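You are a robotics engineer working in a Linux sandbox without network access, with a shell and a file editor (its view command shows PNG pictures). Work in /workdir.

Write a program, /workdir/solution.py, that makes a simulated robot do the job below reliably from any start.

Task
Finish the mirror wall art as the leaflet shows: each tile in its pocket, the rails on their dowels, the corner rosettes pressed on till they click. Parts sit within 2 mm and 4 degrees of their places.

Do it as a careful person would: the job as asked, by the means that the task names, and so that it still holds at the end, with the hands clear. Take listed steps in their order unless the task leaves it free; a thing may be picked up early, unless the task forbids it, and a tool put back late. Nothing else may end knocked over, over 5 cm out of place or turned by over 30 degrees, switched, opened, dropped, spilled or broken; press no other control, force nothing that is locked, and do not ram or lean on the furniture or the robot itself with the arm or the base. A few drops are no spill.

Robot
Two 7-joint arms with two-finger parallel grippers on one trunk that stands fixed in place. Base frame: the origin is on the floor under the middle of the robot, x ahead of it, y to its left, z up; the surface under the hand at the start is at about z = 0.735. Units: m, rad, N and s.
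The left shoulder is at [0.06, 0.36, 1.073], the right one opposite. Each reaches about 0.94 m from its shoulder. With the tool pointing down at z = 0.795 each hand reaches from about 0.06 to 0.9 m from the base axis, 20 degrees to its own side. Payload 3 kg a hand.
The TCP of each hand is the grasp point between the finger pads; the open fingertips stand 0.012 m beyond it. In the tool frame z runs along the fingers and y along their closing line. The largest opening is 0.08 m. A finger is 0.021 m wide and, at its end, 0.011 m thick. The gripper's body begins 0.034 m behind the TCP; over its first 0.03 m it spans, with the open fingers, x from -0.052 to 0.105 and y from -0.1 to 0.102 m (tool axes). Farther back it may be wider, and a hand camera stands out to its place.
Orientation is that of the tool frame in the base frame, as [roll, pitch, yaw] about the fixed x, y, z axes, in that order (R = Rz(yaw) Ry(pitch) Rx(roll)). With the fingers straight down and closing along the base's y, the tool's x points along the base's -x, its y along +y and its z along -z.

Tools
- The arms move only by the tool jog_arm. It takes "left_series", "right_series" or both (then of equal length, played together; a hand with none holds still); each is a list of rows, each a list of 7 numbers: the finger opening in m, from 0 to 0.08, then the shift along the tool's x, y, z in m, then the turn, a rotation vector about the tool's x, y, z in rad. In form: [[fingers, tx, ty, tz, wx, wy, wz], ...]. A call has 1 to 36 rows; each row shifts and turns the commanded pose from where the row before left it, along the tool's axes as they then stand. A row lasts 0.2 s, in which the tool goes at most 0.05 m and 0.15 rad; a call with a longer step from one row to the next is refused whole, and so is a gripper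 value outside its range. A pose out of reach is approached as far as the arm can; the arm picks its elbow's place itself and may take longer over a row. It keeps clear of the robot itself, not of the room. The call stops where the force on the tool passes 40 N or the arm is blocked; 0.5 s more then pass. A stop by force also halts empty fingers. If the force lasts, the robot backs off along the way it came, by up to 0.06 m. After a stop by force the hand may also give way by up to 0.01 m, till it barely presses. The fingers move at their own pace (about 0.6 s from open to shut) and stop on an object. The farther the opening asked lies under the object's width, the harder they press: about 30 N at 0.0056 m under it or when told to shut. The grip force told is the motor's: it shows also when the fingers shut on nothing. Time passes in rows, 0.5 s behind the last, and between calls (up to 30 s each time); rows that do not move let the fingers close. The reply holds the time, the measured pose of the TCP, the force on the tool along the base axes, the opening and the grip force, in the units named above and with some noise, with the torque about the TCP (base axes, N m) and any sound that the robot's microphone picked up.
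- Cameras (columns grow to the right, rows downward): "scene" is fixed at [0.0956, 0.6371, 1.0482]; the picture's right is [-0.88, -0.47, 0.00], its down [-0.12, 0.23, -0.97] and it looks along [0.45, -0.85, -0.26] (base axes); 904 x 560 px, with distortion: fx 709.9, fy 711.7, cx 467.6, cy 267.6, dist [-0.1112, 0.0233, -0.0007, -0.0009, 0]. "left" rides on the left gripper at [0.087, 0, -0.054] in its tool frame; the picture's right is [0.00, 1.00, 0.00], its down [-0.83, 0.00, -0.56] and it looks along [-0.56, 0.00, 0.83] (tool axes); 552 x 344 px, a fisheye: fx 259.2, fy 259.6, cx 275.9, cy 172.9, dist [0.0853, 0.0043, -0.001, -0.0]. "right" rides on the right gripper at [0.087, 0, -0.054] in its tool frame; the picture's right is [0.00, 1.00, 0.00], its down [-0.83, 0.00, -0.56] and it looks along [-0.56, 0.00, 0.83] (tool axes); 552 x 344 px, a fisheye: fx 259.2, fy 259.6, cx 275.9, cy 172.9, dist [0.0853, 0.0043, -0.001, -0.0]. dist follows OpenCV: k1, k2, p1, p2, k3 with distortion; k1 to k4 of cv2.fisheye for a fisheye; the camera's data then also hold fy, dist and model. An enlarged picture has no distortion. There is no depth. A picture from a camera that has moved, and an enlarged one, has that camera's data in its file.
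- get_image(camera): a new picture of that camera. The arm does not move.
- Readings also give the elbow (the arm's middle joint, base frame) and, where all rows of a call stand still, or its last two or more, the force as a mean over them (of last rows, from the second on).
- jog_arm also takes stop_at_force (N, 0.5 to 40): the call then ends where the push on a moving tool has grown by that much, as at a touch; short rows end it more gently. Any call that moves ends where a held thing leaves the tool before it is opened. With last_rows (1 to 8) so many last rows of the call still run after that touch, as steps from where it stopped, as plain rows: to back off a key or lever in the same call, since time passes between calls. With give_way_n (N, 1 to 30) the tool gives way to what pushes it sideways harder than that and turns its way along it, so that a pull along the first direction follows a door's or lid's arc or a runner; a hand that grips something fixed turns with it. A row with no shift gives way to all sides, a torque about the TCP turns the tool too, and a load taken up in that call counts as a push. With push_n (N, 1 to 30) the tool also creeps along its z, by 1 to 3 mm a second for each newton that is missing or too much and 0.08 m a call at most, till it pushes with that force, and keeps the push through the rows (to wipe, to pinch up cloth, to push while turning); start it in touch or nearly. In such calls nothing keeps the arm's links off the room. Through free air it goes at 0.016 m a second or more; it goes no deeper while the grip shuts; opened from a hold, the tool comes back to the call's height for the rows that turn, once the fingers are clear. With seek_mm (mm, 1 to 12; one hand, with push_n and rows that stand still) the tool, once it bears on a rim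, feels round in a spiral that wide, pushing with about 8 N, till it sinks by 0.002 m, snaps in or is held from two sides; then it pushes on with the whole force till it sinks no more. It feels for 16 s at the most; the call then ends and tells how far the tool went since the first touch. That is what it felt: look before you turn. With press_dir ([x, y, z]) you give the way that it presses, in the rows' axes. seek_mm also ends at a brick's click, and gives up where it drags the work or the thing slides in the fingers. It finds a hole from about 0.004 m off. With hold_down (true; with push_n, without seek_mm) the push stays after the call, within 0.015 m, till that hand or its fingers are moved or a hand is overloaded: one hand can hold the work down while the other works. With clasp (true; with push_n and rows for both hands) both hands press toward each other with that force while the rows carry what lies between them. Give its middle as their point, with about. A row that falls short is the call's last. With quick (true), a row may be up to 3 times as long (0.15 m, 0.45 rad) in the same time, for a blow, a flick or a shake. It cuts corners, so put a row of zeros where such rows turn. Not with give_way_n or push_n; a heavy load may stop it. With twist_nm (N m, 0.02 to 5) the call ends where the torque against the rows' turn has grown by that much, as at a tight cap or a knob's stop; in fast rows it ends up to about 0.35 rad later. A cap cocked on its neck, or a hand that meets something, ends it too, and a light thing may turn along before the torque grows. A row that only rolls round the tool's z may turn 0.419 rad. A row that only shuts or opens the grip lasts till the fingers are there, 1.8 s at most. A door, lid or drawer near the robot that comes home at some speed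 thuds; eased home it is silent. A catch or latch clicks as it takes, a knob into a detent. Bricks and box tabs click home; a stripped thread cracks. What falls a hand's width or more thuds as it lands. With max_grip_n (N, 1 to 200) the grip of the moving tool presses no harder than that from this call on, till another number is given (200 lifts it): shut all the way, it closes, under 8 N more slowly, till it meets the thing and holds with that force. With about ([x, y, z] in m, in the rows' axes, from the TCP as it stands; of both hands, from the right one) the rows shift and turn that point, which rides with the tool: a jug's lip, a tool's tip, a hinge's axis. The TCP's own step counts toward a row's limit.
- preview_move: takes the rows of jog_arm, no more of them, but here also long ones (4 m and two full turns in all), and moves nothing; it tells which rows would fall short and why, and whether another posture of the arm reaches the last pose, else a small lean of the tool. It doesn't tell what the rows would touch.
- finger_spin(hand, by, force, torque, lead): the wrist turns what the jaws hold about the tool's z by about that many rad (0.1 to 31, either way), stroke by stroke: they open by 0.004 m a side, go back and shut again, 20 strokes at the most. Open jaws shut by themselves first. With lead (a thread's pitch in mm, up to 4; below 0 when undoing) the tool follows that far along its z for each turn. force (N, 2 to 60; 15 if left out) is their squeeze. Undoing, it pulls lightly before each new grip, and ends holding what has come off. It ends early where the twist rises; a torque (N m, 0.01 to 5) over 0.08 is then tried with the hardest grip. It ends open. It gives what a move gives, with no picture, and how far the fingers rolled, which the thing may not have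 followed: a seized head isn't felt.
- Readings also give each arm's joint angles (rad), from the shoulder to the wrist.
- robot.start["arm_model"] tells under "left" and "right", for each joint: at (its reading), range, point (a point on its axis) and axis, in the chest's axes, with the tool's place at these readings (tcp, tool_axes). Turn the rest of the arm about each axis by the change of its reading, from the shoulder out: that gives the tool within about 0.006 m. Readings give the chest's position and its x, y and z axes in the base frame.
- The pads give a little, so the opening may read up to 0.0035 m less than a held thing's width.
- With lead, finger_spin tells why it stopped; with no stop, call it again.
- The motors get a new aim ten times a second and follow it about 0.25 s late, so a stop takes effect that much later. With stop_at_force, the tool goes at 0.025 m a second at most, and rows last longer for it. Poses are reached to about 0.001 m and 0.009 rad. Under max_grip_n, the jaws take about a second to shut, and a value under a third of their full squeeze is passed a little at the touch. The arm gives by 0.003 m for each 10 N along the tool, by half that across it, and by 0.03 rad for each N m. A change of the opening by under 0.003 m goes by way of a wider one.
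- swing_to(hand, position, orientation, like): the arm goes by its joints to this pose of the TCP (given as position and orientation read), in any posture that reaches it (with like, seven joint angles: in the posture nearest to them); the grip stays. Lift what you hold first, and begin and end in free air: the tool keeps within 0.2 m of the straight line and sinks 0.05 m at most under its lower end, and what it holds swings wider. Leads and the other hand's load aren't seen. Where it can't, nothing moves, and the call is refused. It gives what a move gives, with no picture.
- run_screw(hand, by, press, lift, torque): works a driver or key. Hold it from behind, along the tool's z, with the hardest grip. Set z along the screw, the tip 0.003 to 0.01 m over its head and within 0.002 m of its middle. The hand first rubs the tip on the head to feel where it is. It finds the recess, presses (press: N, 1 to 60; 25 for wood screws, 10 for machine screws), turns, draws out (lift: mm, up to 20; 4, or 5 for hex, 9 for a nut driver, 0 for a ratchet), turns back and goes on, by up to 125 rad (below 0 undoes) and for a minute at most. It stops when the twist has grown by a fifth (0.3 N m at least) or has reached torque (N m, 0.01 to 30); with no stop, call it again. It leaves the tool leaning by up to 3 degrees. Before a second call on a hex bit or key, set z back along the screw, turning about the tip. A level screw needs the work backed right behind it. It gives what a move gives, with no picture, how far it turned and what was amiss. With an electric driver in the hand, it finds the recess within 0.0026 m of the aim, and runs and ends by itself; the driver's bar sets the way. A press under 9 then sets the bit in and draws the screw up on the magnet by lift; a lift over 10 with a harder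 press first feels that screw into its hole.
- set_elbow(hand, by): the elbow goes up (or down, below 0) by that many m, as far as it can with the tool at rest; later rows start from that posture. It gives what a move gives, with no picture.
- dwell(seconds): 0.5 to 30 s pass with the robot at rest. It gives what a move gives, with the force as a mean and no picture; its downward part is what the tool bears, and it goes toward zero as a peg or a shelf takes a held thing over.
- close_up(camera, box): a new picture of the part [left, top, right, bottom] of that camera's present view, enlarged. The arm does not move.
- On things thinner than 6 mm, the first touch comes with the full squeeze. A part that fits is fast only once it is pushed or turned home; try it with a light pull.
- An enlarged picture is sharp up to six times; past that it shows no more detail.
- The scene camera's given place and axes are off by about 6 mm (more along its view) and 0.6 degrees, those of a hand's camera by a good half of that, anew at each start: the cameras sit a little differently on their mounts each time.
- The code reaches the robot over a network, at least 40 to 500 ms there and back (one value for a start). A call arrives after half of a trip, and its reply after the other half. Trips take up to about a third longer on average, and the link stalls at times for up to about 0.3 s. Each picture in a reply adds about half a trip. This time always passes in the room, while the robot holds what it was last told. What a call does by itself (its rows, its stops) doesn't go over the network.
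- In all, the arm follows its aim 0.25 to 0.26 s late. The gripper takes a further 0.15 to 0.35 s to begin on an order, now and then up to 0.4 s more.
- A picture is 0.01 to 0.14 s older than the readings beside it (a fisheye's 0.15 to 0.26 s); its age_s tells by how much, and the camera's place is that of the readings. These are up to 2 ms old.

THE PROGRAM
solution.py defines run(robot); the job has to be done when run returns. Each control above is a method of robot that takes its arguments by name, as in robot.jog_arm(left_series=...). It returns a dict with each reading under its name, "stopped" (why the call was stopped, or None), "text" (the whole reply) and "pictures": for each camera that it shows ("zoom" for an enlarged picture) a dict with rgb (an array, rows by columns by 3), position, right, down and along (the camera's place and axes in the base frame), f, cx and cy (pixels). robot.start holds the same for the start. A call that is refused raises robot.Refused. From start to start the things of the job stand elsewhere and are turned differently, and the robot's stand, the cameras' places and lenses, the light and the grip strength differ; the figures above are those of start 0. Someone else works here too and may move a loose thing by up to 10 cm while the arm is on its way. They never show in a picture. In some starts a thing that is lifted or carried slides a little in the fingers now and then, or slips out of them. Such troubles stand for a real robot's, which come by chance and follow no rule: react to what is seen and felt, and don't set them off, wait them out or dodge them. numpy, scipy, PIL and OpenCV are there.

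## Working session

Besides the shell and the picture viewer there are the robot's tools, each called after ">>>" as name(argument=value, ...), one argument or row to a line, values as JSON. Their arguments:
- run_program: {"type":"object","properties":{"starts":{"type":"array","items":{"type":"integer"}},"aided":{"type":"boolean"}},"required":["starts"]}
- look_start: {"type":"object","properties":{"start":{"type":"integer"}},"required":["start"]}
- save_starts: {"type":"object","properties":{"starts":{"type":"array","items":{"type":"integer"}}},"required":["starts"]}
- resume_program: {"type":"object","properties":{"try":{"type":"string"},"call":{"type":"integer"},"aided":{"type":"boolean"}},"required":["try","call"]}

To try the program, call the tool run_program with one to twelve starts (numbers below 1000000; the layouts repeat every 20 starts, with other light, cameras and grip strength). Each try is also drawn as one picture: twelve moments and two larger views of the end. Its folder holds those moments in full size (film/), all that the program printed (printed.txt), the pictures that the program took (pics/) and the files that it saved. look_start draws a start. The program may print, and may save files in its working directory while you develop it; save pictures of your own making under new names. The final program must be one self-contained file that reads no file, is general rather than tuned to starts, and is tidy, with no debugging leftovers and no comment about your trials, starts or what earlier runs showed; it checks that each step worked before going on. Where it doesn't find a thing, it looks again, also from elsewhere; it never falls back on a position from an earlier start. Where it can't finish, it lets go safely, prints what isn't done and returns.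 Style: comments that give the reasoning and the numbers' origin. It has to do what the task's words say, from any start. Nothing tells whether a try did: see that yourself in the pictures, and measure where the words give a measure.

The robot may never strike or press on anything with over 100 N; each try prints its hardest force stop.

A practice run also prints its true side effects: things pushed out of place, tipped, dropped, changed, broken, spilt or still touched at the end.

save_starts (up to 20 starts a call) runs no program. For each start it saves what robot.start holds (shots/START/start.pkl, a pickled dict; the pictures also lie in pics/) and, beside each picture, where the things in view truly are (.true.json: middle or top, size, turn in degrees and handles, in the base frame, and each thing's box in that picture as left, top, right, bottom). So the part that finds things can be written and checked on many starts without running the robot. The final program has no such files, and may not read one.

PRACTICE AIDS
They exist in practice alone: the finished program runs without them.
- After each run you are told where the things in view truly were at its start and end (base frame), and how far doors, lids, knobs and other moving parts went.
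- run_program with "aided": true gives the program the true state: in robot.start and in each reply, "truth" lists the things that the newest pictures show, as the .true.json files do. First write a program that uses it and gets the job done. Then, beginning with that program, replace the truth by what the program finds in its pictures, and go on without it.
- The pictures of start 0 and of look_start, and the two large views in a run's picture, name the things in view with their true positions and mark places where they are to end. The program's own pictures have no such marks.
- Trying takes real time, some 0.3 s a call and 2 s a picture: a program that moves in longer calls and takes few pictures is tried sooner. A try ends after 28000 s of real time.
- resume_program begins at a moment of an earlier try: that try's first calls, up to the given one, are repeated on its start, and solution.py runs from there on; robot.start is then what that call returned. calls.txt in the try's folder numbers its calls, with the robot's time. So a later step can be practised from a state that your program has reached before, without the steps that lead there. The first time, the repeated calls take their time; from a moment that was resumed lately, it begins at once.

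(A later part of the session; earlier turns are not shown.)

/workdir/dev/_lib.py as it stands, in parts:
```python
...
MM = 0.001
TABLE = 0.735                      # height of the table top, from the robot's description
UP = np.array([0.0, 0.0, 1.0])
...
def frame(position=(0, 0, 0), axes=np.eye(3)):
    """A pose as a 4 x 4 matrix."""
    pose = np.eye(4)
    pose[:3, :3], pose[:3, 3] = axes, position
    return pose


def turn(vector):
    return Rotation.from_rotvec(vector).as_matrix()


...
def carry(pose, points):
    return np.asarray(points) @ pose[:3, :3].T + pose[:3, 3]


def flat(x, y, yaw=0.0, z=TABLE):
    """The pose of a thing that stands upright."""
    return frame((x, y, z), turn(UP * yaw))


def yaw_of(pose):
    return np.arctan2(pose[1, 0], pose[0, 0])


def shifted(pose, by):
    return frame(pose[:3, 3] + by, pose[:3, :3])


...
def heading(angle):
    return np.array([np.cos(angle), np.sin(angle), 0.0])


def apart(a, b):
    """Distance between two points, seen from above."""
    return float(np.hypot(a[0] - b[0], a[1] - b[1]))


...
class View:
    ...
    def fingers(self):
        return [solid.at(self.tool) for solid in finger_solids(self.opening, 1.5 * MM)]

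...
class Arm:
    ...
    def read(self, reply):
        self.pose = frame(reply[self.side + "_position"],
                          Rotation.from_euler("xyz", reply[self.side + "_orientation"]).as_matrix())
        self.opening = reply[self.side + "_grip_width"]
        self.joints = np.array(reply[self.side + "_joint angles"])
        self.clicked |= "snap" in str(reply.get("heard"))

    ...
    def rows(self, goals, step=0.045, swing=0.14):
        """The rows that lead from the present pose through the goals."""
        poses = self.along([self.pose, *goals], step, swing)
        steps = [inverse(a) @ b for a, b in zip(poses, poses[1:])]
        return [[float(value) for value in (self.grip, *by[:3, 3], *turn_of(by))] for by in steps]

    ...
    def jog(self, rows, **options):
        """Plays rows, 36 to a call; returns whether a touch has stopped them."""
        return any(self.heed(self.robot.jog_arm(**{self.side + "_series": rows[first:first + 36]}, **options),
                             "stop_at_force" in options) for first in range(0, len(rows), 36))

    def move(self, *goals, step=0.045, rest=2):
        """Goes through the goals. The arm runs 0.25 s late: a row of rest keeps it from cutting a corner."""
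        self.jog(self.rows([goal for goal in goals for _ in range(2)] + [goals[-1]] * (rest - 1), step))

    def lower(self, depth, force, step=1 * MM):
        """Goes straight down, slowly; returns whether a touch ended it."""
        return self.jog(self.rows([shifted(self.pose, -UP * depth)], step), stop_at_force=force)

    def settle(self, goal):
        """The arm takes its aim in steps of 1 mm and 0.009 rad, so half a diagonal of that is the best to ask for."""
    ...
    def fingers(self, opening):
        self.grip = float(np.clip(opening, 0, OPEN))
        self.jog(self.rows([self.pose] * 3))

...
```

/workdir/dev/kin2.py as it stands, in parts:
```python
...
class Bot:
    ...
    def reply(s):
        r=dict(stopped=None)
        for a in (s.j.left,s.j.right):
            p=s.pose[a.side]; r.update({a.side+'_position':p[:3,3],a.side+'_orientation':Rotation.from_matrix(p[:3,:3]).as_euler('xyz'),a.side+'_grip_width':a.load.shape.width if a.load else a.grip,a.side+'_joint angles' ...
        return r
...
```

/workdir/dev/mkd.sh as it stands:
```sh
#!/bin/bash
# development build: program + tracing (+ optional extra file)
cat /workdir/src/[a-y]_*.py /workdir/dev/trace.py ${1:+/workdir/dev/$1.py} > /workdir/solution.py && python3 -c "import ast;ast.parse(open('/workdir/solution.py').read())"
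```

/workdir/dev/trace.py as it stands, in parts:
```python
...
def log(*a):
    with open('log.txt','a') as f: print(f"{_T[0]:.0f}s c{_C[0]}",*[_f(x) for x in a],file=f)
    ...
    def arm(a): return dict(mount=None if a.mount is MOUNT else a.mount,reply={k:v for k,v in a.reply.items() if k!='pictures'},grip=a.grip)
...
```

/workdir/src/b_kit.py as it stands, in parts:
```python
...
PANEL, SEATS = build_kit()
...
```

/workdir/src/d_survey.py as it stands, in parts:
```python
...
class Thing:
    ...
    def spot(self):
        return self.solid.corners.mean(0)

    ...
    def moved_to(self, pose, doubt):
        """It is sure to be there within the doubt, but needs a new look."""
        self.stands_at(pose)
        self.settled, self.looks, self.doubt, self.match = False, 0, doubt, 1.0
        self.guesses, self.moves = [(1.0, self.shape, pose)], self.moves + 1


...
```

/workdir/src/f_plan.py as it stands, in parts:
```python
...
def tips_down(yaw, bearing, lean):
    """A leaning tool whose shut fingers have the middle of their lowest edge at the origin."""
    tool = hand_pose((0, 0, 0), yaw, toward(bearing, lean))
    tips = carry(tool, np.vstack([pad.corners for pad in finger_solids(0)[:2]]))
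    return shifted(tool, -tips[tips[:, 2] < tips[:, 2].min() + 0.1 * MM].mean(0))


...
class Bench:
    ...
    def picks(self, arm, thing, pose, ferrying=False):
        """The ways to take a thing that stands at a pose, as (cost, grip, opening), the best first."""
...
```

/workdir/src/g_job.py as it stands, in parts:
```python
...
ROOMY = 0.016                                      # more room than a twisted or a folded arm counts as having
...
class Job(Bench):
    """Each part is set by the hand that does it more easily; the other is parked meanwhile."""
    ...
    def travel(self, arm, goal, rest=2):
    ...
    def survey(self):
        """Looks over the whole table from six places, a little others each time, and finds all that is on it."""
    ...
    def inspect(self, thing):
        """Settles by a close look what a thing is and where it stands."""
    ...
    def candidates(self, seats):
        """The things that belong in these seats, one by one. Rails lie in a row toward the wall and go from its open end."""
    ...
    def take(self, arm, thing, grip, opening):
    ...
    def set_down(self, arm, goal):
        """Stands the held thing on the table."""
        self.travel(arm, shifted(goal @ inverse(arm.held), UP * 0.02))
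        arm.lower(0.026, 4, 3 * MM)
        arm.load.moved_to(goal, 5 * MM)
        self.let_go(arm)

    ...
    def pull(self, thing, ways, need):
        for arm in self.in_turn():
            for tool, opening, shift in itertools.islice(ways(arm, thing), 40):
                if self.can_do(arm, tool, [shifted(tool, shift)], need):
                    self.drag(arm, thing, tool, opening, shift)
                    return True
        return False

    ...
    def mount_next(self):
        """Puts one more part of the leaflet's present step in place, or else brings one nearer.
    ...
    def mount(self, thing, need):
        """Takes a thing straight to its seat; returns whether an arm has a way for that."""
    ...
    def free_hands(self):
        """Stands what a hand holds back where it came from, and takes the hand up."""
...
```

```bash
cd /workdir; grep -E "lean|drag|STOP|inspect|lower|TOPP|heard|set_down|take" runs/036_start9/log.txt | grep -v "held" | cut -c1-170 | sed 's/the force on the tool.*measured one//' | head -60
```

```text
78s c44  inspect v16 <long rail 0.93 [0.415, -0.422]> True [414.8, -422.2, 734.9, 177.1] [[0.77, 'short rail']]
84s c46 take right <long rail 0.93 [0.415, -0.422]> [0.0, 0.0, 25.6, -0.0] 0.03
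94s c51     lower 22.3 6 -> False 22.7 [-0.3, 0.7, 0.4]
106s c58     lower 11.7 4 -> True 4.6 [0.0, 0.4, -1.1]
108s c59     lower 7.1 7 -> False 6.5 [-0.5, 0.9, 0.4]
119s c67  inspect v20 <long rail 0.94 [0.421, -0.484]> True [421.2, -484.4, 734.8, -174.0] [[0.84, 'short rail']]
119s c68 lean 0.08 [[0.421, -0.484, 0.746], 6.0, 0]
119s c68 drag right <long rail 0.94 [0.421, -0.484]> [422.5, -496.8, 769.6, 96.0] 0.0 [0.003, -0.026, 0.0]
133s c73     lower 20.0 2 -> True 14.9 [-0.7, 1.0, 0.2]
139s c74    STOP stopped in row 28 (right hand): the force on the tool passed its limit at 40 N (the readings are from after the stop); the commanded pose is now the m [4
177s c94  inspect v28 <long rail 0.96 [0.42, -0.478]> True [419.8, -477.9, 734.7, -171.3] [[0.87, 'short rail']]
177s c95 lean 0.08 [[0.42, -0.478, 0.746], 9.0, 0]
177s c95 drag right <long rail 0.96 [0.42, -0.478]> [421.7, -490.2, 769.5, 98.7] 0.0 [0.004, -0.026, 0.0]
188s c98     lower 20.0 2 -> True 14.5 [0.4, -0.2, -0.1]
197s c100   dragged [0.425, -0.514, 0.787] [[0.419, -0.47, 0.746], 6.0, 0]
197s c100 TOPPLED
202s c103  inspect v29 <long rail 1.03 [0.419, -0.471]> True [419.1, -470.5, 734.8, -173.8] [[0.83, 'long rail upside down']]
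202s c104 lean 0.08 [[0.419, -0.47, 0.746], 6.0, 0]
202s c104 drag right <long rail 1.03 [0.419, -0.471]> [420.5, -483.0, 769.6, 96.2] 0.0 [0.003, -0.026, 0.0]
213s c107     lower 20.0 2 -> True 15.3 [0.1, -0.3, 0.4]
222s c109   dragged [0.424, -0.508, 0.786] [[0.418, -0.463, 0.746], 5.0, 0]
222s c109 TOPPLED
227s c112  inspect v30 <long rail 1.03 [0.418, -0.464]> True [418.0, -464.1, 734.9, -174.9] [[0.85, 'long rail upside down']]
227s c113 take right <long rail 1.03 [0.418, -0.464]> [0.0, 0.0, 27.8, -0.0] 0.03
239s c121     lower 21.9 6 -> False 22.1 [0.0, -0.4, 1.2]
255s c130     lower 12.2 4 -> True 11.6 [-1.4, -0.6, 1.2]
272s c140  inspect v34 <short rail 0.87 [0.444, -0.549]> True [444.2, -548.8, 735.1, -169.9] [[0.58, 'short rail upside down']]
278s c143 lean 0.08 [[0.444, -0.549, 0.746], 10.0, 0]
278s c143 drag right <short rail 0.87 [0.444, -0.549]> [442.0, -536.5, 769.9, 100.1] 0.0 [-0.005, 0.026, 0.0]
288s c146     lower 20.0 2 -> True 15.0 [0.0, -0.2, 0.3]
297s c148   dragged [0.438, -0.512, 0.786] [[0.442, -0.54, 0.744], 10.0, 90]
297s c148 TOPPLED
299s c151  inspect v35 <short rail on its side 0.69 [0.443, -0.541]> True [442.7, -540.5, 735.1, -170.5] [[0.58, 'short rail upside down']]
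303s c154  inspect v36 <short rail 0.87 [0.431, -0.613]> True [431.4, -612.9, 735.2, 176.6] [[0.61, 'short rail upside down']]
303s c155 take right <short rail on its side 0.69 [0.443, -0.541]> [-45.0, 0.0, 18.9, -0.0] 0.034
320s c160     lower 21.4 6 -> False 21.6 [0.3, -0.7, -0.8]
322s c162 set_down right [460.0, -500.0, 735.0, -170.5]
326s c164     lower 26.0 4 -> True 19.6 [-0.5, -0.3, -0.1]
333s c169  inspect v38 <short rail on its side 0.71 [0.46, -0.502]> True [460.2, -501.7, 734.8, -171.0] [[0.55, 'short rail on its other side']]
333s c170 lean 0.08 [[0.46, -0.502, 0.744], 9.0, 90]
333s c170 drag right <short rail on its side 0.71 [0.46, -0.502]> [462.6, -517.1, 765.6, 99.0] 0.0 [0.004, -0.026, 0.0]
345s c174     lower 20.0 2 -> True 14.7 [-0.5, -0.2, 1.9]
351s c175    STOP stopped in row 27 (right hand): the force on the tool passed its limit at 40 N (the readings are from after the stop); the commanded pose is now the m [
388s c195  inspect v46 <short rail on its side 0.74 [0.46, -0.499]> True [460.2, -498.9, 734.7, -170.7] [[0.55, 'short rail on its other side']]
392s c198  inspect v47 <short rail 0.87 [0.431, -0.613]> True [431.5, -612.6, 735.2, 176.6] [[0.61, 'short rail upside down']]
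392s c199 lean 0.08 [[0.46, -0.498, 0.744], 9.0, 90]
392s c199 drag right <short rail on its side 0.74 [0.46, -0.499]> [462.7, -514.2, 765.5, 99.3] 0.0 [0.004, -0.026, 0.0]
403s c203     lower 20.0 2 -> True 14.3 [-0.4, -0.1, -0.7]
408s c204    STOP stopped in row 25 (right hand): the force on the tool passed its limit at 40 N (the readings are from after the stop); the commanded pose is now the m [
444s c224  inspect v55 <short rail 0.88 [0.463, -0.51]> True [462.5, -509.8, 734.9, -171.3] [[0.54, 'short rail upside down']]
444s c225 take right <short rail 0.88 [0.463, -0.51]> [0.0, 0.0, 25.6, -0.0] 0.03
452s c229     lower 22.3 6 -> False 22.8 [0.3, 0.4, -0.5]
492s c251  inspect v64 <short rail 0.86 [0.449, -0.442]> True [449.3, -442.2, 734.9, -175.4] [[0.64, 'short rail upside down']]
492s c252 take right <short rail 0.86 [0.449, -0.442]> [0.0, 0.0, 25.6, -0.0] 0.03
500s c256     lower 21.4 6 -> False 19.8 [-0.7, -0.5, -0.3]
514s c266     lower 12.4 4 -> False 11.8 [-0.9, -0.4, 2.0]
526s c274  inspect v68 <short rail 0.87 [0.431, -0.613]> True [431.5, -612.6, 735.2, 176.6] [[0.61, 'short rail upside down']]
526s c275 lean 0.95 [[0.431, -0.612, 0.746], 177.0, 0]
526s c275 drag right <short rail 0.87 [0.431, -0.613]> [431.1, -618.4, 765.7, -93.4] 0.03 [0.006, 0.1, 0.0]
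542s c279     lower 15.0 3 -> True 10.9 [-0.9, -0.2, 0.0]
```

```bash
cd /workdir/dev; cat > xexp.py <<'E'
# dev: roll experiments
SEATS[:]=[s for s in SEATS if s.step==5]
def _truth(arm,thing):
    r=arm.robot.get_image(camera='scene'); c=[t for t in r.get('truth',[]) if 'rail' in t['name']]
    t=min(c,key=lambda t:apart(t['centre'],thing.spot)); return t['centre'],t['yaw'],t['tilt']
def _see(j,thing):
    while not thing.settled: j.inspect(thing)
def _topple(j,arm,thing):
    pose=thing.pose; side=1 if pose[1,1]>0 else -1; way=yaw_of(pose)+side*np.pi/2
    tool=shifted(tips_down(way,way+np.pi,0.05),carry(pose,(0,-side*0.014,0.0175))); 
    tool=shifted(tool,-heading(way)*0.0)
    arm.grip=0; j.travel(arm,shifted(tool,UP*0.015)); arm.settle(shifted(tool,UP*0.015)); arm.move(tool,step=0.004); arm.settle(tool)
    arm.jog(arm.rows([shifted(tool,heading(way)*0.026+UP*0.002)],0.002)); arm.move(shifted(arm.pose,UP*0.02))
    thing.moved_to(shifted(pose,heading(way)*0.018),0.011); _see(j,thing); log('X toppled',thing,_truth(arm,thing))
def _roll(j,arm,thing,d,lean,pre):
    shape,pose=thing.shape,thing.pose
    side=[s for s in (1,-1) if s*shape.fall[1,2]+shape.fall[2,2]<-0.5][0]
    way,pivot=yaw_of(pose)+side*np.pi/2,(side*shape.corners[shape.corners[:,2]<MM,1]).max()
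    yaw=way if np.sin(way)>0 else way+np.pi
    tool=shifted(tips_down(yaw,way,lean),carry(pose,(0,side*(pivot-d*MM),shape.height)))
    arm.grip=0; j.travel(arm,shifted(tool,UP*0.01)); arm.settle(shifted(tool,UP*0.01)); arm.lower(0.015,2)
    log('X roll',d,lean,pre,'touch',(arm.position-tool[:3,3])*1e3,_truth(arm,thing),'way',heading(way))
    R,a0=np.hypot(d*MM,shape.height),-np.arctan2(d*MM,shape.height)
    for phi in np.radians((0,15,30,45,55,65,75)):
        goal=shifted(tool,heading(way)*(R*np.sin(a0+phi)+d*MM)+UP*(R*np.cos(a0+phi)-shape.height-pre*MM))
        arm.jog(arm.rows([goal],0.002))
        f=np.array(arm.reply[arm.side+'_ft_force']); w=arm.position-tool[:3,3]
        log('X  ',round(np.degrees(phi)),'at',w@heading(way)*1e3,w[2]*1e3,'F',f@heading(way),f[2],_truth(arm,thing))
    arm.move(shifted(arm.pose,UP*0.03+heading(way)*0.005),step=0.005)
    thing.moved_to(shifted(pose,heading(way)*0.012),0.012); _see(j,thing); log('X result',thing,_truth(arm,thing))
def work(self):
    self.survey(); arm=self.arms[0]
    thing=next(self.candidates(SEATS))
    self.things=[t for t in self.things if t is thing or not t.is_rail or t.spot[1]<-0.5]
    self.mount(thing,ROOMY)
    thing=next(self.candidates([s for s in SEATS if s not in self.filled]))
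    self.survey(); thing=next(self.candidates([s for s in SEATS if s not in self.filled]))
    for d,lean,pre in ((5,0.08,1.5),(8,0.08,1.5),(11,0.08,1.5),(8,0.3,1.5),(11,0.3,1.5),(8,0.08,2.5)):
        if abs(thing.pose[1,3]+0.465)>0.012:
            grip=self.picks(arm,thing,thing.pose,True)[0]; self.take(arm,thing,*grip[1:]); self.set_down(arm,flat(0.42,-0.465,yaw_of(thing.pose))); _see(self,thing)
        if thing.shape is thing.sort: _topple(self,arm,thing)
        if thing.shape is not thing.sort: _roll(self,arm,thing,d,lean,pre)
Job.work=work
E
sed -i '/self.things=\[t for t/d' xexp.py; sed -i '0,/    thing=next(self.candidates(\[s for s in SEATS if s not in self.filled\]))\n/s///' xexp.py; sed -i 's/^    self.survey(); thing=next(self.candidates(\[s.*$//' xexp.py; cd ..; dev/mkd.sh xexp
```

```text
(no output)
```

>>> run_program(
  starts=[9],
  aided=true,
)

```text
start 9: the program crashed; ended at 89 s after 48 calls; force stops 0; side effects: none; picture: runs/037_start9/film.png
truly, at the start (base frame, m): painted art panel middle [0.436, -0.238, 0.745], turned -90.0 degrees; gold mirror tile middle [0.494, 0.201, 0.742], turned -105.0 degrees; black mirror tile middle [0.5, 0.004, 0.742], turned 122.0 degrees; silver mirror tile middle [0.535, 0.131, 0.742], turned 180.0 degrees; silver mirror tile middle [0.328, 0.162, 0.742], turned -111.0 degrees; gold mirror tile middle [0.358, 0.052, 0.742], turned 98.0 degrees; silver mirror tile middle [0.433, 0.165, 0.742], turned -53.0 degrees; black mirror tile middle [0.59, 0.053, 0.742], turned 40.0 degrees; black mirror tile middle [0.558, 0.22, 0.742], turned 107.0 degrees; silver mirror tile middle [0.427, -0.029, 0.742], turned -157.0 degrees; gold mirror tile middle [0.611, -0.051, 0.742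], turned 176.0 degrees; long frame rail middle [0.415, -0.421, 0.746], turned -3.0 degrees; long frame rail middle [0.421, -0.484, 0.746], turned 6.0 degrees; short frame rail middle [0.431, -0.612, 0.746], turned 177.0 degrees; short frame rail middle [0.444, -0.549, 0.746], turned 10.0 degrees; corner rosette middle [0.596, -0.128, 0.754], turned -16.0 degrees
truly, at the end (base frame, m): painted art panel middle [0.436, -0.238, 0.745], turned -90.0 degrees; gold mirror tile middle [0.494, 0.201, 0.742], turned -105.0 degrees; black mirror tile middle [0.5, 0.004, 0.742], turned 122.0 degrees; silver mirror tile middle [0.535, 0.131, 0.742], turned 180.0 degrees; silver mirror tile middle [0.328, 0.162, 0.742], turned -111.0 degrees; gold mirror tile middle [0.358, 0.052, 0.742], turned 98.0 degrees; silver mirror tile middle [0.433, 0.165, 0.742], turned -53.0 degrees; black mirror tile middle [0.59, 0.053, 0.742], turned 40.0 degrees; black mirror tile middle [0.558, 0.22, 0.742], turned 107.0 degrees; silver mirror tile middle [0.427, -0.029, 0.742], turned -157.0 degrees; gold mirror tile middle [0.611, -0.051, 0.742], turned 176.0 degrees; long frame rail middle [0.366, -0.439, 0.746], turned -3.0 degrees; long frame rail middle [0.421, -0.484, 0.746], turned 6.0 degrees; short frame rail middle [0.431, -0.612, 0.746], turned 177.0 degrees; short frame rail middle [0.444, -0.549, 0.746], turned 10.0 degrees; corner rosette middle [0.596, -0.128, 0.754], turned -16.0 degrees
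Traceback (most recent call last):
  File "solution.py", line 1728, in run
    job.work()
    ~~~~~~~~^^
  File "solution.py", line 1896, in work
    self.mount(thing,ROOMY)
    ~~~~~~~~~~^^^^^^^^^^^^^
  File "solution.py", line 1678, in mount
    self.take(arm, thing, grip, opening)
    ~~~~~~~~~^^^^^^^^^^^^^^^^^^^^^^^^^^^
  File "solution.py", line 1809, in new
    try: r=old(self,*a,**k)
           ~~~^^^^^^^^^^^^^
  File "solution.py", line 1495, in take
    raise Trouble(f"the {shape.name} has been moved")
<run_path>.Trouble: the long rail has been moved
```

```bash
cd /workdir; grep -E " X |STOP" runs/037_start9/log.txt | cut -d' ' -f3- | cut -c1-170
```

```text
(no output)
```

```bash
cd /workdir/dev; python3 - <<'E'
s=open('xexp.py').read()
a=s.index('def work(self):'); b=s.index('    for d,lean,pre in')
s=s[:a]+'''def work(self):
    arm=self.arms[0]
    while not self.filled:
        try: self.free_hands(); self.survey(); self.mount_next()
        except Trouble: pass
    thing=next(self.candidates([s for s in SEATS if s not in self.filled]))
'''+s[b:]
open('xexp.py','w').write(s)
E
cd ..; dev/mkd.sh xexp
```

```text
(no output)
```

>>> run_program(
  starts=[9],
  aided=true,
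)

```text
start 9: the program ran to its end; ended at 411 s after 234 calls; force stops 0; side effects: none; picture: runs/038_start9/film.png
truly, at the start (base frame, m): painted art panel middle [0.436, -0.238, 0.745], turned -90.0 degrees; gold mirror tile middle [0.494, 0.201, 0.742], turned -105.0 degrees; black mirror tile middle [0.5, 0.004, 0.742], turned 122.0 degrees; silver mirror tile middle [0.535, 0.131, 0.742], turned 180.0 degrees; silver mirror tile middle [0.328, 0.162, 0.742], turned -111.0 degrees; gold mirror tile middle [0.358, 0.052, 0.742], turned 98.0 degrees; silver mirror tile middle [0.433, 0.165, 0.742], turned -53.0 degrees; black mirror tile middle [0.59, 0.053, 0.742], turned 40.0 degrees; black mirror tile middle [0.558, 0.22, 0.742], turned 107.0 degrees; silver mirror tile middle [0.427, -0.029, 0.742], turned -157.0 degrees; gold mirror tile middle [0.611, -0.051, 0.742], turned 176.0 degrees; long frame rail middle [0.415, -0.421, 0.746], turned -3.0 degrees; long frame rail middle [0.421, -0.484, 0.746], turned 6.0 degrees; short frame rail middle [0.431, -0.612, 0.746], turned 177.0 degrees; short frame rail middle [0.444, -0.549, 0.746], turned 10.0 degrees; corner rosette middle [0.596, -0.128, 0.754], turned -16.0 degrees
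truly, at the end (base frame, m): painted art panel middle [0.436, -0.238, 0.745], turned -90.0 degrees; gold mirror tile middle [0.494, 0.201, 0.742], turned -105.0 degrees; black mirror tile middle [0.5, 0.004, 0.742], turned 122.0 degrees; silver mirror tile middle [0.535, 0.131, 0.742], turned 180.0 degrees; silver mirror tile middle [0.328, 0.162, 0.742], turned -111.0 degrees; gold mirror tile middle [0.358, 0.052, 0.742], turned 98.0 degrees; silver mirror tile middle [0.433, 0.165, 0.742], turned -53.0 degrees; black mirror tile middle [0.59, 0.053, 0.742], turned 40.0 degrees; black mirror tile middle [0.558, 0.22, 0.742], turned 107.0 degrees; silver mirror tile middle [0.427, -0.029, 0.742], turned -157.0 degrees; gold mirror tile middle [0.611, -0.051, 0.742], turned 176.0 degrees; long frame rail middle [0.532, -0.238, 0.755], turned 90.0 degrees; long frame rail middle [0.418, -0.447, 0.746], turned 5.0 degrees; short frame rail middle [0.431, -0.612, 0.746], turned 177.0 degrees; short frame rail middle [0.444, -0.549, 0.746], turned 10.0 degrees; corner rosette middle [0.596, -0.128, 0.754], turned -16.0 degrees
Not done: long rail, short rail, short rail
```

```bash
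cd /workdir; grep -E " X |STOP" runs/038_start9/log.txt | cut -d' ' -f3- | cut -c1-170
```

```text
X toppled <long rail 0.80 [0.457, -0.445]> [[0.512, -0.443, 0.746], 2.0, 0]
X toppled <long rail 1.02 [0.475, -0.443]> [[0.475, -0.442, 0.746], 2.0, 0]
X toppled <long rail 0.95 [0.419, -0.448]> [[0.419, -0.447, 0.746], 3.0, 0]
X toppled <long rail 0.93 [0.419, -0.449]> [[0.419, -0.448, 0.746], 3.0, 0]
X toppled <long rail 0.97 [0.419, -0.447]> [[0.419, -0.447, 0.746], 4.0, 0]
X toppled <long rail 0.94 [0.418, -0.447]> [[0.418, -0.447, 0.746], 5.0, 0]
```

```bash
cd /workdir; grep -B14 -m1 "X toppled" runs/038_start9/log.txt | cut -c1-170; cd dev; python3 - <<'E'
s=open('xexp.py').read()
a=s.index('def _topple'); b=s.index('def _roll')
s=s[:a]+'''def _topple(j,arm,thing,angle=1.1):
    grip=j.picks(arm,thing,thing.pose)[0]; j.take(arm,thing,*grip[1:])
    top=shifted(arm.pose,UP*0.085); arm.move(top); axis=thing.pose[:3,0]*np.sign(thing.pose[0,0])
    tilted=frame(top[:3,3]*[0,0,1]+[0.42,-0.465,0],turn(axis*angle)@top[:3,:3]); arm.move(tilted); arm.move(shifted(tilted,UP*(TABLE+0.088-tilted[2,3])))
    arm.load=None; arm.fingers(0.07); arm.move(shifted(top,UP*0.03))
    t=_truth(arm,thing); thing.moved_to(flat(*t[0][:2],np.radians(t[1])),0.011); _see(j,thing); log('X toppled',thing,t)
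'''+s[b:]
s=s.replace('''        if abs(thing.pose[1,3]+0.465)>0.012:''','''        if thing.shape is thing.sort: _topple(self,arm,thing)
        if abs(thing.pose[1,3]+0.465)>0.012:''').replace('''        if thing.shape is thing.sort: _topple(self,arm,thing)
        if thing.shape is not''','''        if thing.shape is not''')
open('xexp.py','w').write(s)
E
cd ..; dev/mkd.sh xexp
```

```text
120s c69   push True [-0.3, 0.1, 0.8, -0.0, -0.2, 0.2]
128s c74     fit v21 panel 0.918 [0.5, -0.5, -0.0, -0.0, -0.0, 0.2]
128s c74     fit v21 panel 0.919 [0.5, -0.6, -0.0, -0.0, -0.0, 0.2]
128s c74     fit v21 long rail 0.795 [0.4, 0.3, 0.0, -0.0, 0.0, 0.1]
128s c74   check ['seat0'] True
131s c77  inspect v22 <long rail 0.92 [0.421, -0.484]> True [421.1, -484.5, 734.7, -173.8] [[0.83, 'short rail']]
131s c77 take right <long rail 0.92 [0.421, -0.484]> [0.0, 0.0, 15.0, -0.0] 0.03
136s c79     fit v23 long rail 0.878 [-0.0, -0.1, 0.0, -0.0, -0.0, -0.1]
140s c82     lower 21.8 6 -> False 20.4 [0.5, 0.1, -0.3]
143s c84   held [-0.0, 0.0, 15.2] lean 0.006 0.017 44.9
143s c84 set_down right [420.0, -465.0, 735.0, -173.9]
147s c86     lower 26.0 4 -> True 19.0 [0.5, -0.3, 2.7]
153s c91  inspect v24 <long rail 0.93 [0.419, -0.465]> True [419.5, -465.0, 734.7, -173.8] [[0.82, 'short rail']]
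176s c101  inspect v25 <long rail 0.80 [0.457, -0.445]> True [456.8, -444.9, 735.0, -178.1] [[0.6, 'long rail upside down']]
176s c101 X toppled <long rail 0.80 [0.457, -0.445]> [[0.512, -0.443, 0.746], 2.0, 0]
```

>>> run_program(
  starts=[9],
  aided=true,
)

```text
start 9: the program crashed; ended at 134 s after 75 calls; force stops 0; side effects: art rail1 is still touched; picture: runs/039_start9/film.png
truly, at the start (base frame, m): painted art panel middle [0.436, -0.238, 0.745], turned -90.0 degrees; gold mirror tile middle [0.494, 0.201, 0.742], turned -105.0 degrees; black mirror tile middle [0.5, 0.004, 0.742], turned 122.0 degrees; silver mirror tile middle [0.535, 0.131, 0.742], turned 180.0 degrees; silver mirror tile middle [0.328, 0.162, 0.742], turned -111.0 degrees; gold mirror tile middle [0.358, 0.052, 0.742], turned 98.0 degrees; silver mirror tile middle [0.433, 0.165, 0.742], turned -53.0 degrees; black mirror tile middle [0.59, 0.053, 0.742], turned 40.0 degrees; black mirror tile middle [0.558, 0.22, 0.742], turned 107.0 degrees; silver mirror tile middle [0.427, -0.029, 0.742], turned -157.0 degrees; gold mirror tile middle [0.611, -0.051, 0.742], turned 176.0 degrees; long frame rail middle [0.415, -0.421, 0.746], turned -3.0 degrees; long frame rail middle [0.421, -0.484, 0.746], turned 6.0 degrees; short frame rail middle [0.431, -0.612, 0.746], turned 177.0 degrees; short frame rail middle [0.444, -0.549, 0.746], turned 10.0 degrees; corner rosette middle [0.596, -0.128, 0.754], turned -16.0 degrees
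truly, at the end (base frame, m): painted art panel middle [0.436, -0.238, 0.745], turned -90.0 degrees; gold mirror tile middle [0.494, 0.201, 0.742], turned -105.0 degrees; black mirror tile middle [0.5, 0.004, 0.742], turned 122.0 degrees; silver mirror tile middle [0.535, 0.131, 0.742], turned 180.0 degrees; silver mirror tile middle [0.328, 0.162, 0.742], turned -111.0 degrees; gold mirror tile middle [0.358, 0.052, 0.742], turned 98.0 degrees; silver mirror tile middle [0.433, 0.165, 0.742], turned -53.0 degrees; black mirror tile middle [0.59, 0.053, 0.742], turned 40.0 degrees; black mirror tile middle [0.558, 0.22, 0.742], turned 107.0 degrees; silver mirror tile middle [0.427, -0.029, 0.742], turned -157.0 degrees; gold mirror tile middle [0.611, -0.051, 0.742], turned 176.0 degrees; long frame rail middle [0.532, -0.238, 0.755], turned 90.0 degrees; long frame rail middle [0.42, -0.463, 0.834], turned 6.0 degrees; short frame rail middle [0.431, -0.612, 0.746], turned 177.0 degrees; short frame rail middle [0.444, -0.549, 0.746], turned 10.0 degrees; corner rosette middle [0.596, -0.128, 0.754], turned -16.0 degrees
Traceback (most recent call last):
  File "solution.py", line 1728, in run
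    job.work()
    ~~~~~~~~^^
  File "solution.py", line 1899, in work
    if thing.shape is thing.sort: _topple(self,arm,thing)
                                  ~~~~~~~^^^^^^^^^^^^^^^^
  File "solution.py", line 1873, in _topple
    tilted=frame(top[:3,3]*[0,0,1]+[0.42,-0.465,0],turn(axis*angle)@top[:3,:3]); arm.move(tilted); arm.move(shifted(tilted,UP*(TABLE+0.088-tilted[2,3])))
                                                                                 ~~~~~~~~^^^^^^^^
  File "solution.py", line 958, in move
    self.jog(self.rows([goal for goal in goals for _ in range(2)] + [goals[-1]] * (rest - 1), step))
    ~~~~~~~~^^^^^^^^^^^^^^^^^^^^^^^^^^^^^^^^^^^^^^^^^^^^^^^^^^^^^^^^^^^^^^^^^^^^^^^^^^^^^^^^^^^^^^^^
  File "solution.py", line 953, in jog
    return any(self.heed(self.robot.jog_arm(**{self.side + "_series": rows[first:first + 36]}, **options),
  File "solution.py", line 953, in <genexpr>
    return any(self.heed(self.robot.jog_arm(**{self.side + "_series": rows[first:first + 36]}, **options),
               ~~~~~~~~~^^^^^^^^^^^^^^^^^^^^^^^^^^^^^^^^^^^^^^^^^^^^^^^^^^^^^^^^^^^^^^^^^^^^^^^^^^^^^^^^^^
  File "solution.py", line 948, in heed
    raise Trouble(f"the {self.side} arm {reply['stopped']}")
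<run_path>.Trouble: the right arm stopped in row 6 (right hand): the arm was blocked (hand on something outside); the commanded pose is now the measured one
```

```bash
cd /workdir; grep -E " X |STOP" runs/039_start9/log.txt | cut -d' ' -f3- | cut -c1-170
```

```text
   STOP stopped in row 6 (right hand): the arm was blocked (hand on something outside); the commanded pose is now the measured one [420.6, -471.3, 846.4, -174.1] 0.017
```

```bash
cd /workdir/dev; sed -i 's/angle=1.1/angle=-1.1/' xexp.py; cd ..; dev/mkd.sh xexp
```

```text
(no output)
```

>>> run_program(
  starts=[9],
  aided=true,
)

```text
start 9: the program crashed; ended at 146 s after 86 calls; force stops 1, the hardest at 40 N; side effects: art rail1 is still touched; picture: runs/040_start9/film.png
truly, at the start (base frame, m): painted art panel middle [0.436, -0.238, 0.745], turned -90.0 degrees; gold mirror tile middle [0.494, 0.201, 0.742], turned -105.0 degrees; black mirror tile middle [0.5, 0.004, 0.742], turned 122.0 degrees; silver mirror tile middle [0.535, 0.131, 0.742], turned 180.0 degrees; silver mirror tile middle [0.328, 0.162, 0.742], turned -111.0 degrees; gold mirror tile middle [0.358, 0.052, 0.742], turned 98.0 degrees; silver mirror tile middle [0.433, 0.165, 0.742], turned -53.0 degrees; black mirror tile middle [0.59, 0.053, 0.742], turned 40.0 degrees; black mirror tile middle [0.558, 0.22, 0.742], turned 107.0 degrees; silver mirror tile middle [0.427, -0.029, 0.742], turned -157.0 degrees; gold mirror tile middle [0.611, -0.051, 0.742], turned 176.0 degrees; long frame rail middle [0.415, -0.421, 0.746], turned -3.0 degrees; long frame rail middle [0.421, -0.484, 0.746], turned 6.0 degrees; short frame rail middle [0.431, -0.612, 0.746], turned 177.0 degrees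; short frame rail middle [0.444, -0.549, 0.746], turned 10.0 degrees; corner rosette middle [0.596, -0.128, 0.754], turned -16.0 degrees
truly, at the end (base frame, m): painted art panel middle [0.436, -0.238, 0.745], turned -90.0 degrees; gold mirror tile middle [0.494, 0.201, 0.742], turned -105.0 degrees; black mirror tile middle [0.5, 0.004, 0.742], turned 122.0 degrees; silver mirror tile middle [0.535, 0.131, 0.742], turned 180.0 degrees; silver mirror tile middle [0.328, 0.162, 0.742], turned -111.0 degrees; gold mirror tile middle [0.358, 0.052, 0.742], turned 98.0 degrees; silver mirror tile middle [0.433, 0.165, 0.742], turned -53.0 degrees; black mirror tile middle [0.59, 0.053, 0.742], turned 40.0 degrees; black mirror tile middle [0.558, 0.22, 0.742], turned 107.0 degrees; silver mirror tile middle [0.427, -0.029, 0.742], turned -157.0 degrees; gold mirror tile middle [0.611, -0.051, 0.742], turned 176.0 degrees; long frame rail middle [0.532, -0.237, 0.755], turned 90.0 degrees; long frame rail middle [0.42, -0.477, 0.818], turned 6.0 degrees; short frame rail middle [0.444, -0.549, 0.746], turned 10.0 degrees; corner rosette middle [0.596, -0.128, 0.754], turned -16.0 degrees; corner rosette middle [0.584, -0.317, 0.754], turned -86.0 degrees
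Traceback (most recent call last):
  File "solution.py", line 1728, in run
    job.work()
    ~~~~~~~~^^
  File "solution.py", line 1899, in work
    if thing.shape is thing.sort: _topple(self,arm,thing)
                                  ~~~~~~~^^^^^^^^^^^^^^^^
  File "solution.py", line 1873, in _topple
    tilted=frame(top[:3,3]*[0,0,1]+[0.42,-0.465,0],turn(axis*angle)@top[:3,:3]); arm.move(tilted); arm.move(shifted(tilted,UP*(TABLE+0.088-tilted[2,3])))
                                                                                                   ~~~~~~~~^^^^^^^^^^^^^^^^^^^^^^^^^^^^^^^^^^^^^^^^^^^^^^
  File "solution.py", line 958, in move
    self.jog(self.rows([goal for goal in goals for _ in range(2)] + [goals[-1]] * (rest - 1), step))
    ~~~~~~~~^^^^^^^^^^^^^^^^^^^^^^^^^^^^^^^^^^^^^^^^^^^^^^^^^^^^^^^^^^^^^^^^^^^^^^^^^^^^^^^^^^^^^^^^
  File "solution.py", line 953, in jog
    return any(self.heed(self.robot.jog_arm(**{self.side + "_series": rows[first:first + 36]}, **options),
  File "solution.py", line 953, in <genexpr>
    return any(self.heed(self.robot.jog_arm(**{self.side + "_series": rows[first:first + 36]}, **options),
               ~~~~~~~~~^^^^^^^^^^^^^^^^^^^^^^^^^^^^^^^^^^^^^^^^^^^^^^^^^^^^^^^^^^^^^^^^^^^^^^^^^^^^^^^^^^
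  File "solution.py", line 948, in heed
    raise Trouble(f"the {self.side} arm {reply['stopped']}")
<run_path>.Trouble: the right arm stopped in row 3 (right hand): the force on the tool passed its limit at 40 N (the readings are from after the stop); the commanded pose is now the measured one
```

```bash
cd /workdir; grep -E " X |STOP" runs/040_start9/log.txt | cut -d' ' -f3- | cut -c1-170
```

```text
   STOP stopped in row 3 (right hand): the force on the tool passed its limit at 40 N (the readings are from after the stop); the commanded pose is now the me [419.2, -46
```

```bash
cd /workdir/dev; sed -i 's/; arm.move(shifted(tilted,UP\*(TABLE+0.088-tilted\[2,3\])))//; s/\[0.42,-0.465,0\]/[0.42,-0.475,0]/; s/angle=-1.1/angle=-1.0/' xexp.py; cd ..; dev/mkd.sh xexp
```

```text
(no output)
```

>>> run_program(
  starts=[9],
  aided=true,
)

```text
start 9: the program crashed; ended at 143 s after 81 calls; force stops 0; side effects: none; picture: runs/041_start9/film.png
truly, at the start (base frame, m): painted art panel middle [0.436, -0.238, 0.745], turned -90.0 degrees; gold mirror tile middle [0.494, 0.201, 0.742], turned -105.0 degrees; black mirror tile middle [0.5, 0.004, 0.742], turned 122.0 degrees; silver mirror tile middle [0.535, 0.131, 0.742], turned 180.0 degrees; silver mirror tile middle [0.328, 0.162, 0.742], turned -111.0 degrees; gold mirror tile middle [0.358, 0.052, 0.742], turned 98.0 degrees; silver mirror tile middle [0.433, 0.165, 0.742], turned -53.0 degrees; black mirror tile middle [0.59, 0.053, 0.742], turned 40.0 degrees; black mirror tile middle [0.558, 0.22, 0.742], turned 107.0 degrees; silver mirror tile middle [0.427, -0.029, 0.742], turned -157.0 degrees; gold mirror tile middle [0.611, -0.051, 0.742], turned 176.0 degrees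; long frame rail middle [0.415, -0.421, 0.746], turned -3.0 degrees; long frame rail middle [0.421, -0.484, 0.746], turned 6.0 degrees; short frame rail middle [0.431, -0.612, 0.746], turned 177.0 degrees; short frame rail middle [0.444, -0.549, 0.746], turned 10.0 degrees; corner rosette middle [0.596, -0.128, 0.754], turned -16.0 degrees
truly, at the end (base frame, m): painted art panel middle [0.436, -0.238, 0.745], turned -90.0 degrees; gold mirror tile middle [0.494, 0.201, 0.742], turned -105.0 degrees; black mirror tile middle [0.5, 0.004, 0.742], turned 122.0 degrees; silver mirror tile middle [0.535, 0.131, 0.742], turned 180.0 degrees; silver mirror tile middle [0.328, 0.162, 0.742], turned -111.0 degrees; gold mirror tile middle [0.358, 0.052, 0.742], turned 98.0 degrees; silver mirror tile middle [0.433, 0.165, 0.742], turned -53.0 degrees; black mirror tile middle [0.59, 0.053, 0.742], turned 40.0 degrees; black mirror tile middle [0.558, 0.22, 0.742], turned 107.0 degrees; silver mirror tile middle [0.427, -0.029, 0.742], turned -157.0 degrees; gold mirror tile middle [0.611, -0.051, 0.742], turned 176.0 degrees; long frame rail middle [0.532, -0.238, 0.755], turned 90.0 degrees; long frame rail middle [0.428, -0.54, 0.744], turned 12.0 degrees; short frame rail middle [0.431, -0.618, 0.746], turned -179.0 degrees; short frame rail middle [0.449, -0.571, 0.746], turned 16.0 degrees; corner rosette middle [0.596, -0.128, 0.754], turned -16.0 degrees
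Traceback (most recent call last):
  File "solution.py", line 1728, in run
    job.work()
    ~~~~~~~~^^
  File "solution.py", line 1901, in work
    grip=self.picks(arm,thing,thing.pose,True)[0]; self.take(arm,thing,*grip[1:]); self.set_down(arm,flat(0.42,-0.465,yaw_of(thing.pose))); _see(self,thing)
         ~~~~~~~~~~~~~~~~~~~~~~~~~~~~~~~~~~~~~^^^
IndexError: list index out of range
```

```bash
cd /workdir; grep -E " X |STOP" runs/041_start9/log.txt | cut -d' ' -f3- | cut -c1-170
```

```text
X toppled <long rail on its other side 0.80 [0.429, -0.541]> [[0.428, -0.54, 0.744], 12.0, 90]
```

```bash
cd /workdir/dev; sed -i 's/while not self.filled:/while len(self.filled)<2:/; s/\[0.42,-0.475,0\]/[0.42,-0.47,0]/; s/abs(thing.pose\[1,3\]+0.465)>0.012/abs(thing.pose[1,3]+0.49)>0.025/; s/flat(0.42,-0.465,yaw_of/flat(0.42,-0.49,yaw_of/' xexp.py; cd ..; dev/mkd.sh xexp
```

```text
(no output)
```

>>> run_program(
  starts=[9],
  aided=true,
)

```text
start 9: the program crashed; ended at 190 s after 106 calls; force stops 0; side effects: none; picture: runs/042_start9/film.png
truly, at the start (base frame, m): painted art panel middle [0.436, -0.238, 0.745], turned -90.0 degrees; gold mirror tile middle [0.494, 0.201, 0.742], turned -105.0 degrees; black mirror tile middle [0.5, 0.004, 0.742], turned 122.0 degrees; silver mirror tile middle [0.535, 0.131, 0.742], turned 180.0 degrees; silver mirror tile middle [0.328, 0.162, 0.742], turned -111.0 degrees; gold mirror tile middle [0.358, 0.052, 0.742], turned 98.0 degrees; silver mirror tile middle [0.433, 0.165, 0.742], turned -53.0 degrees; black mirror tile middle [0.59, 0.053, 0.742], turned 40.0 degrees; black mirror tile middle [0.558, 0.22, 0.742], turned 107.0 degrees; silver mirror tile middle [0.427, -0.029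, 0.742], turned -157.0 degrees; gold mirror tile middle [0.611, -0.051, 0.742], turned 176.0 degrees; long frame rail middle [0.415, -0.421, 0.746], turned -3.0 degrees; long frame rail middle [0.421, -0.484, 0.746], turned 6.0 degrees; short frame rail middle [0.431, -0.612, 0.746], turned 177.0 degrees; short frame rail middle [0.444, -0.549, 0.746], turned 10.0 degrees; corner rosette middle [0.596, -0.128, 0.754], turned -16.0 degrees
truly, at the end (base frame, m): painted art panel middle [0.436, -0.238, 0.745], turned -90.0 degrees; gold mirror tile middle [0.494, 0.201, 0.742], turned -105.0 degrees; black mirror tile middle [0.5, 0.004, 0.742], turned 122.0 degrees; silver mirror tile middle [0.535, 0.131, 0.742], turned 180.0 degrees; silver mirror tile middle [0.328, 0.162, 0.742], turned -111.0 degrees; gold mirror tile middle [0.358, 0.052, 0.742], turned 98.0 degrees; silver mirror tile middle [0.433, 0.165, 0.742], turned -53.0 degrees; black mirror tile middle [0.59, 0.053, 0.742], turned 40.0 degrees; black mirror tile middle [0.558, 0.22, 0.742], turned 107.0 degrees; silver mirror tile middle [0.427, -0.029, 0.742], turned -157.0 degrees; gold mirror tile middle [0.611, -0.051, 0.742], turned 176.0 degrees; long frame rail middle [0.532, -0.238, 0.755], turned 90.0 degrees; long frame rail middle [0.34, -0.239, 0.755], turned 90.0 degrees; short frame rail middle [0.431, -0.612, 0.746], turned 177.0 degrees; short frame rail middle [0.444, -0.549, 0.746], turned 10.0 degrees; corner rosette middle [0.596, -0.128, 0.754], turned -16.0 degrees
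Traceback (most recent call last):
  File "solution.py", line 1728, in run
    job.work()
    ~~~~~~~~^^
  File "solution.py", line 1899, in work
    if thing.shape is thing.sort: _topple(self,arm,thing)
                                  ~~~~~~~^^^^^^^^^^^^^^^^
  File "solution.py", line 1871, in _topple
    grip=j.picks(arm,thing,thing.pose)[0]; j.take(arm,thing,*grip[1:])
         ~~~~~~~~~~~~~~~~~~~~~~~~~~~~~^^^
IndexError: list index out of range
```

```bash
cd /workdir; grep -E " X |STOP" runs/042_start9/log.txt | cut -d' ' -f3- | cut -c1-150
```

```text
(no output)
```

```bash
cd /workdir/dev; python3 - <<'E'
s=open('xexp.py').read()
a=s.index('    thing=next(self.candidates([s for s in SEATS if s not in self.filled]))'); b=s.index('Job.work=work')
s=s[:a]+'''    trials=[(5,0.08,1.5),(8,0.08,1.5),(11,0.08,1.5),(8,0.3,1.5),(11,0.3,1.5),(8,0.08,2.5)]
    for _ in range(25):
        try:
            if not trials: break
            thing=next(self.candidates([s for s in SEATS if s not in self.filled]))
            if not self.picks(arm,thing,thing.pose,True): self.pull(thing,self.drags,0.0)
            elif thing.shape is thing.sort: _topple(self,arm,thing)
            elif abs(thing.pose[1,3]+0.48)>0.03:
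                grip=self.picks(arm,thing,thing.pose,True)[0]; self.take(arm,thing,*grip[1:]); self.set_down(arm,flat(0.42,-0.48,yaw_of(thing.pose)))
            else: _roll(self,arm,thing,*trials.pop(0))
        except Exception as e:
            log('X',repr(e)[:100]); self.free_hands(); self.survey()
'''+s[b:]
s=s.replace('j.picks(arm,thing,thing.pose)[0]','j.picks(arm,thing,thing.pose,True)[0]')
open('xexp.py','w').write(s)
E
cd ..; dev/mkd.sh xexp
```

```text
(no output)
```

>>> run_program(
  starts=[9],
  aided=true,
)

```text
start 9: the program ran to its end; ended at 529 s after 329 calls; force stops 0; side effects: none; picture: runs/043_start9/film.png
truly, at the start (base frame, m): painted art panel middle [0.436, -0.238, 0.745], turned -90.0 degrees; gold mirror tile middle [0.494, 0.201, 0.742], turned -105.0 degrees; black mirror tile middle [0.5, 0.004, 0.742], turned 122.0 degrees; silver mirror tile middle [0.535, 0.131, 0.742], turned 180.0 degrees; silver mirror tile middle [0.328, 0.162, 0.742], turned -111.0 degrees; gold mirror tile middle [0.358, 0.052, 0.742], turned 98.0 degrees; silver mirror tile middle [0.433, 0.165, 0.742], turned -53.0 degrees; black mirror tile middle [0.59, 0.053, 0.742], turned 40.0 degrees; black mirror tile middle [0.558, 0.22, 0.742], turned 107.0 degrees; silver mirror tile middle [0.427, -0.029, 0.742], turned -157.0 degrees; gold mirror tile middle [0.611, -0.051, 0.742], turned 176.0 degrees; long frame rail middle [0.415, -0.421, 0.746], turned -3.0 degrees; long frame rail middle [0.421, -0.484, 0.746], turned 6.0 degrees; short frame rail middle [0.431, -0.612, 0.746], turned 177.0 degrees; short frame rail middle [0.444, -0.549, 0.746], turned 10.0 degrees; corner rosette middle [0.596, -0.128,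 0.754], turned -16.0 degrees
truly, at the end (base frame, m): painted art panel middle [0.436, -0.238, 0.745], turned -90.0 degrees; gold mirror tile middle [0.494, 0.201, 0.742], turned -105.0 degrees; black mirror tile middle [0.5, 0.004, 0.742], turned 122.0 degrees; silver mirror tile middle [0.535, 0.131, 0.742], turned 180.0 degrees; silver mirror tile middle [0.328, 0.162, 0.742], turned -111.0 degrees; gold mirror tile middle [0.358, 0.052, 0.742], turned 98.0 degrees; silver mirror tile middle [0.433, 0.165, 0.742], turned -53.0 degrees; black mirror tile middle [0.59, 0.053, 0.742], turned 40.0 degrees; black mirror tile middle [0.558, 0.22, 0.742], turned 107.0 degrees; silver mirror tile middle [0.427, -0.029, 0.742], turned -157.0 degrees; gold mirror tile middle [0.611, -0.051, 0.742], turned 176.0 degrees; long frame rail middle [0.532, -0.237, 0.755], turned 90.0 degrees; long frame rail middle [0.34, -0.238, 0.755], turned 90.0 degrees; short frame rail middle [0.431, -0.612, 0.746], turned 177.0 degrees; short frame rail middle [0.417, -0.499, 0.744], turned -9.0 degrees; corner rosette middle [0.596, -0.128, 0.754], turned -16.0 degrees
Not done: short rail, short rail
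```

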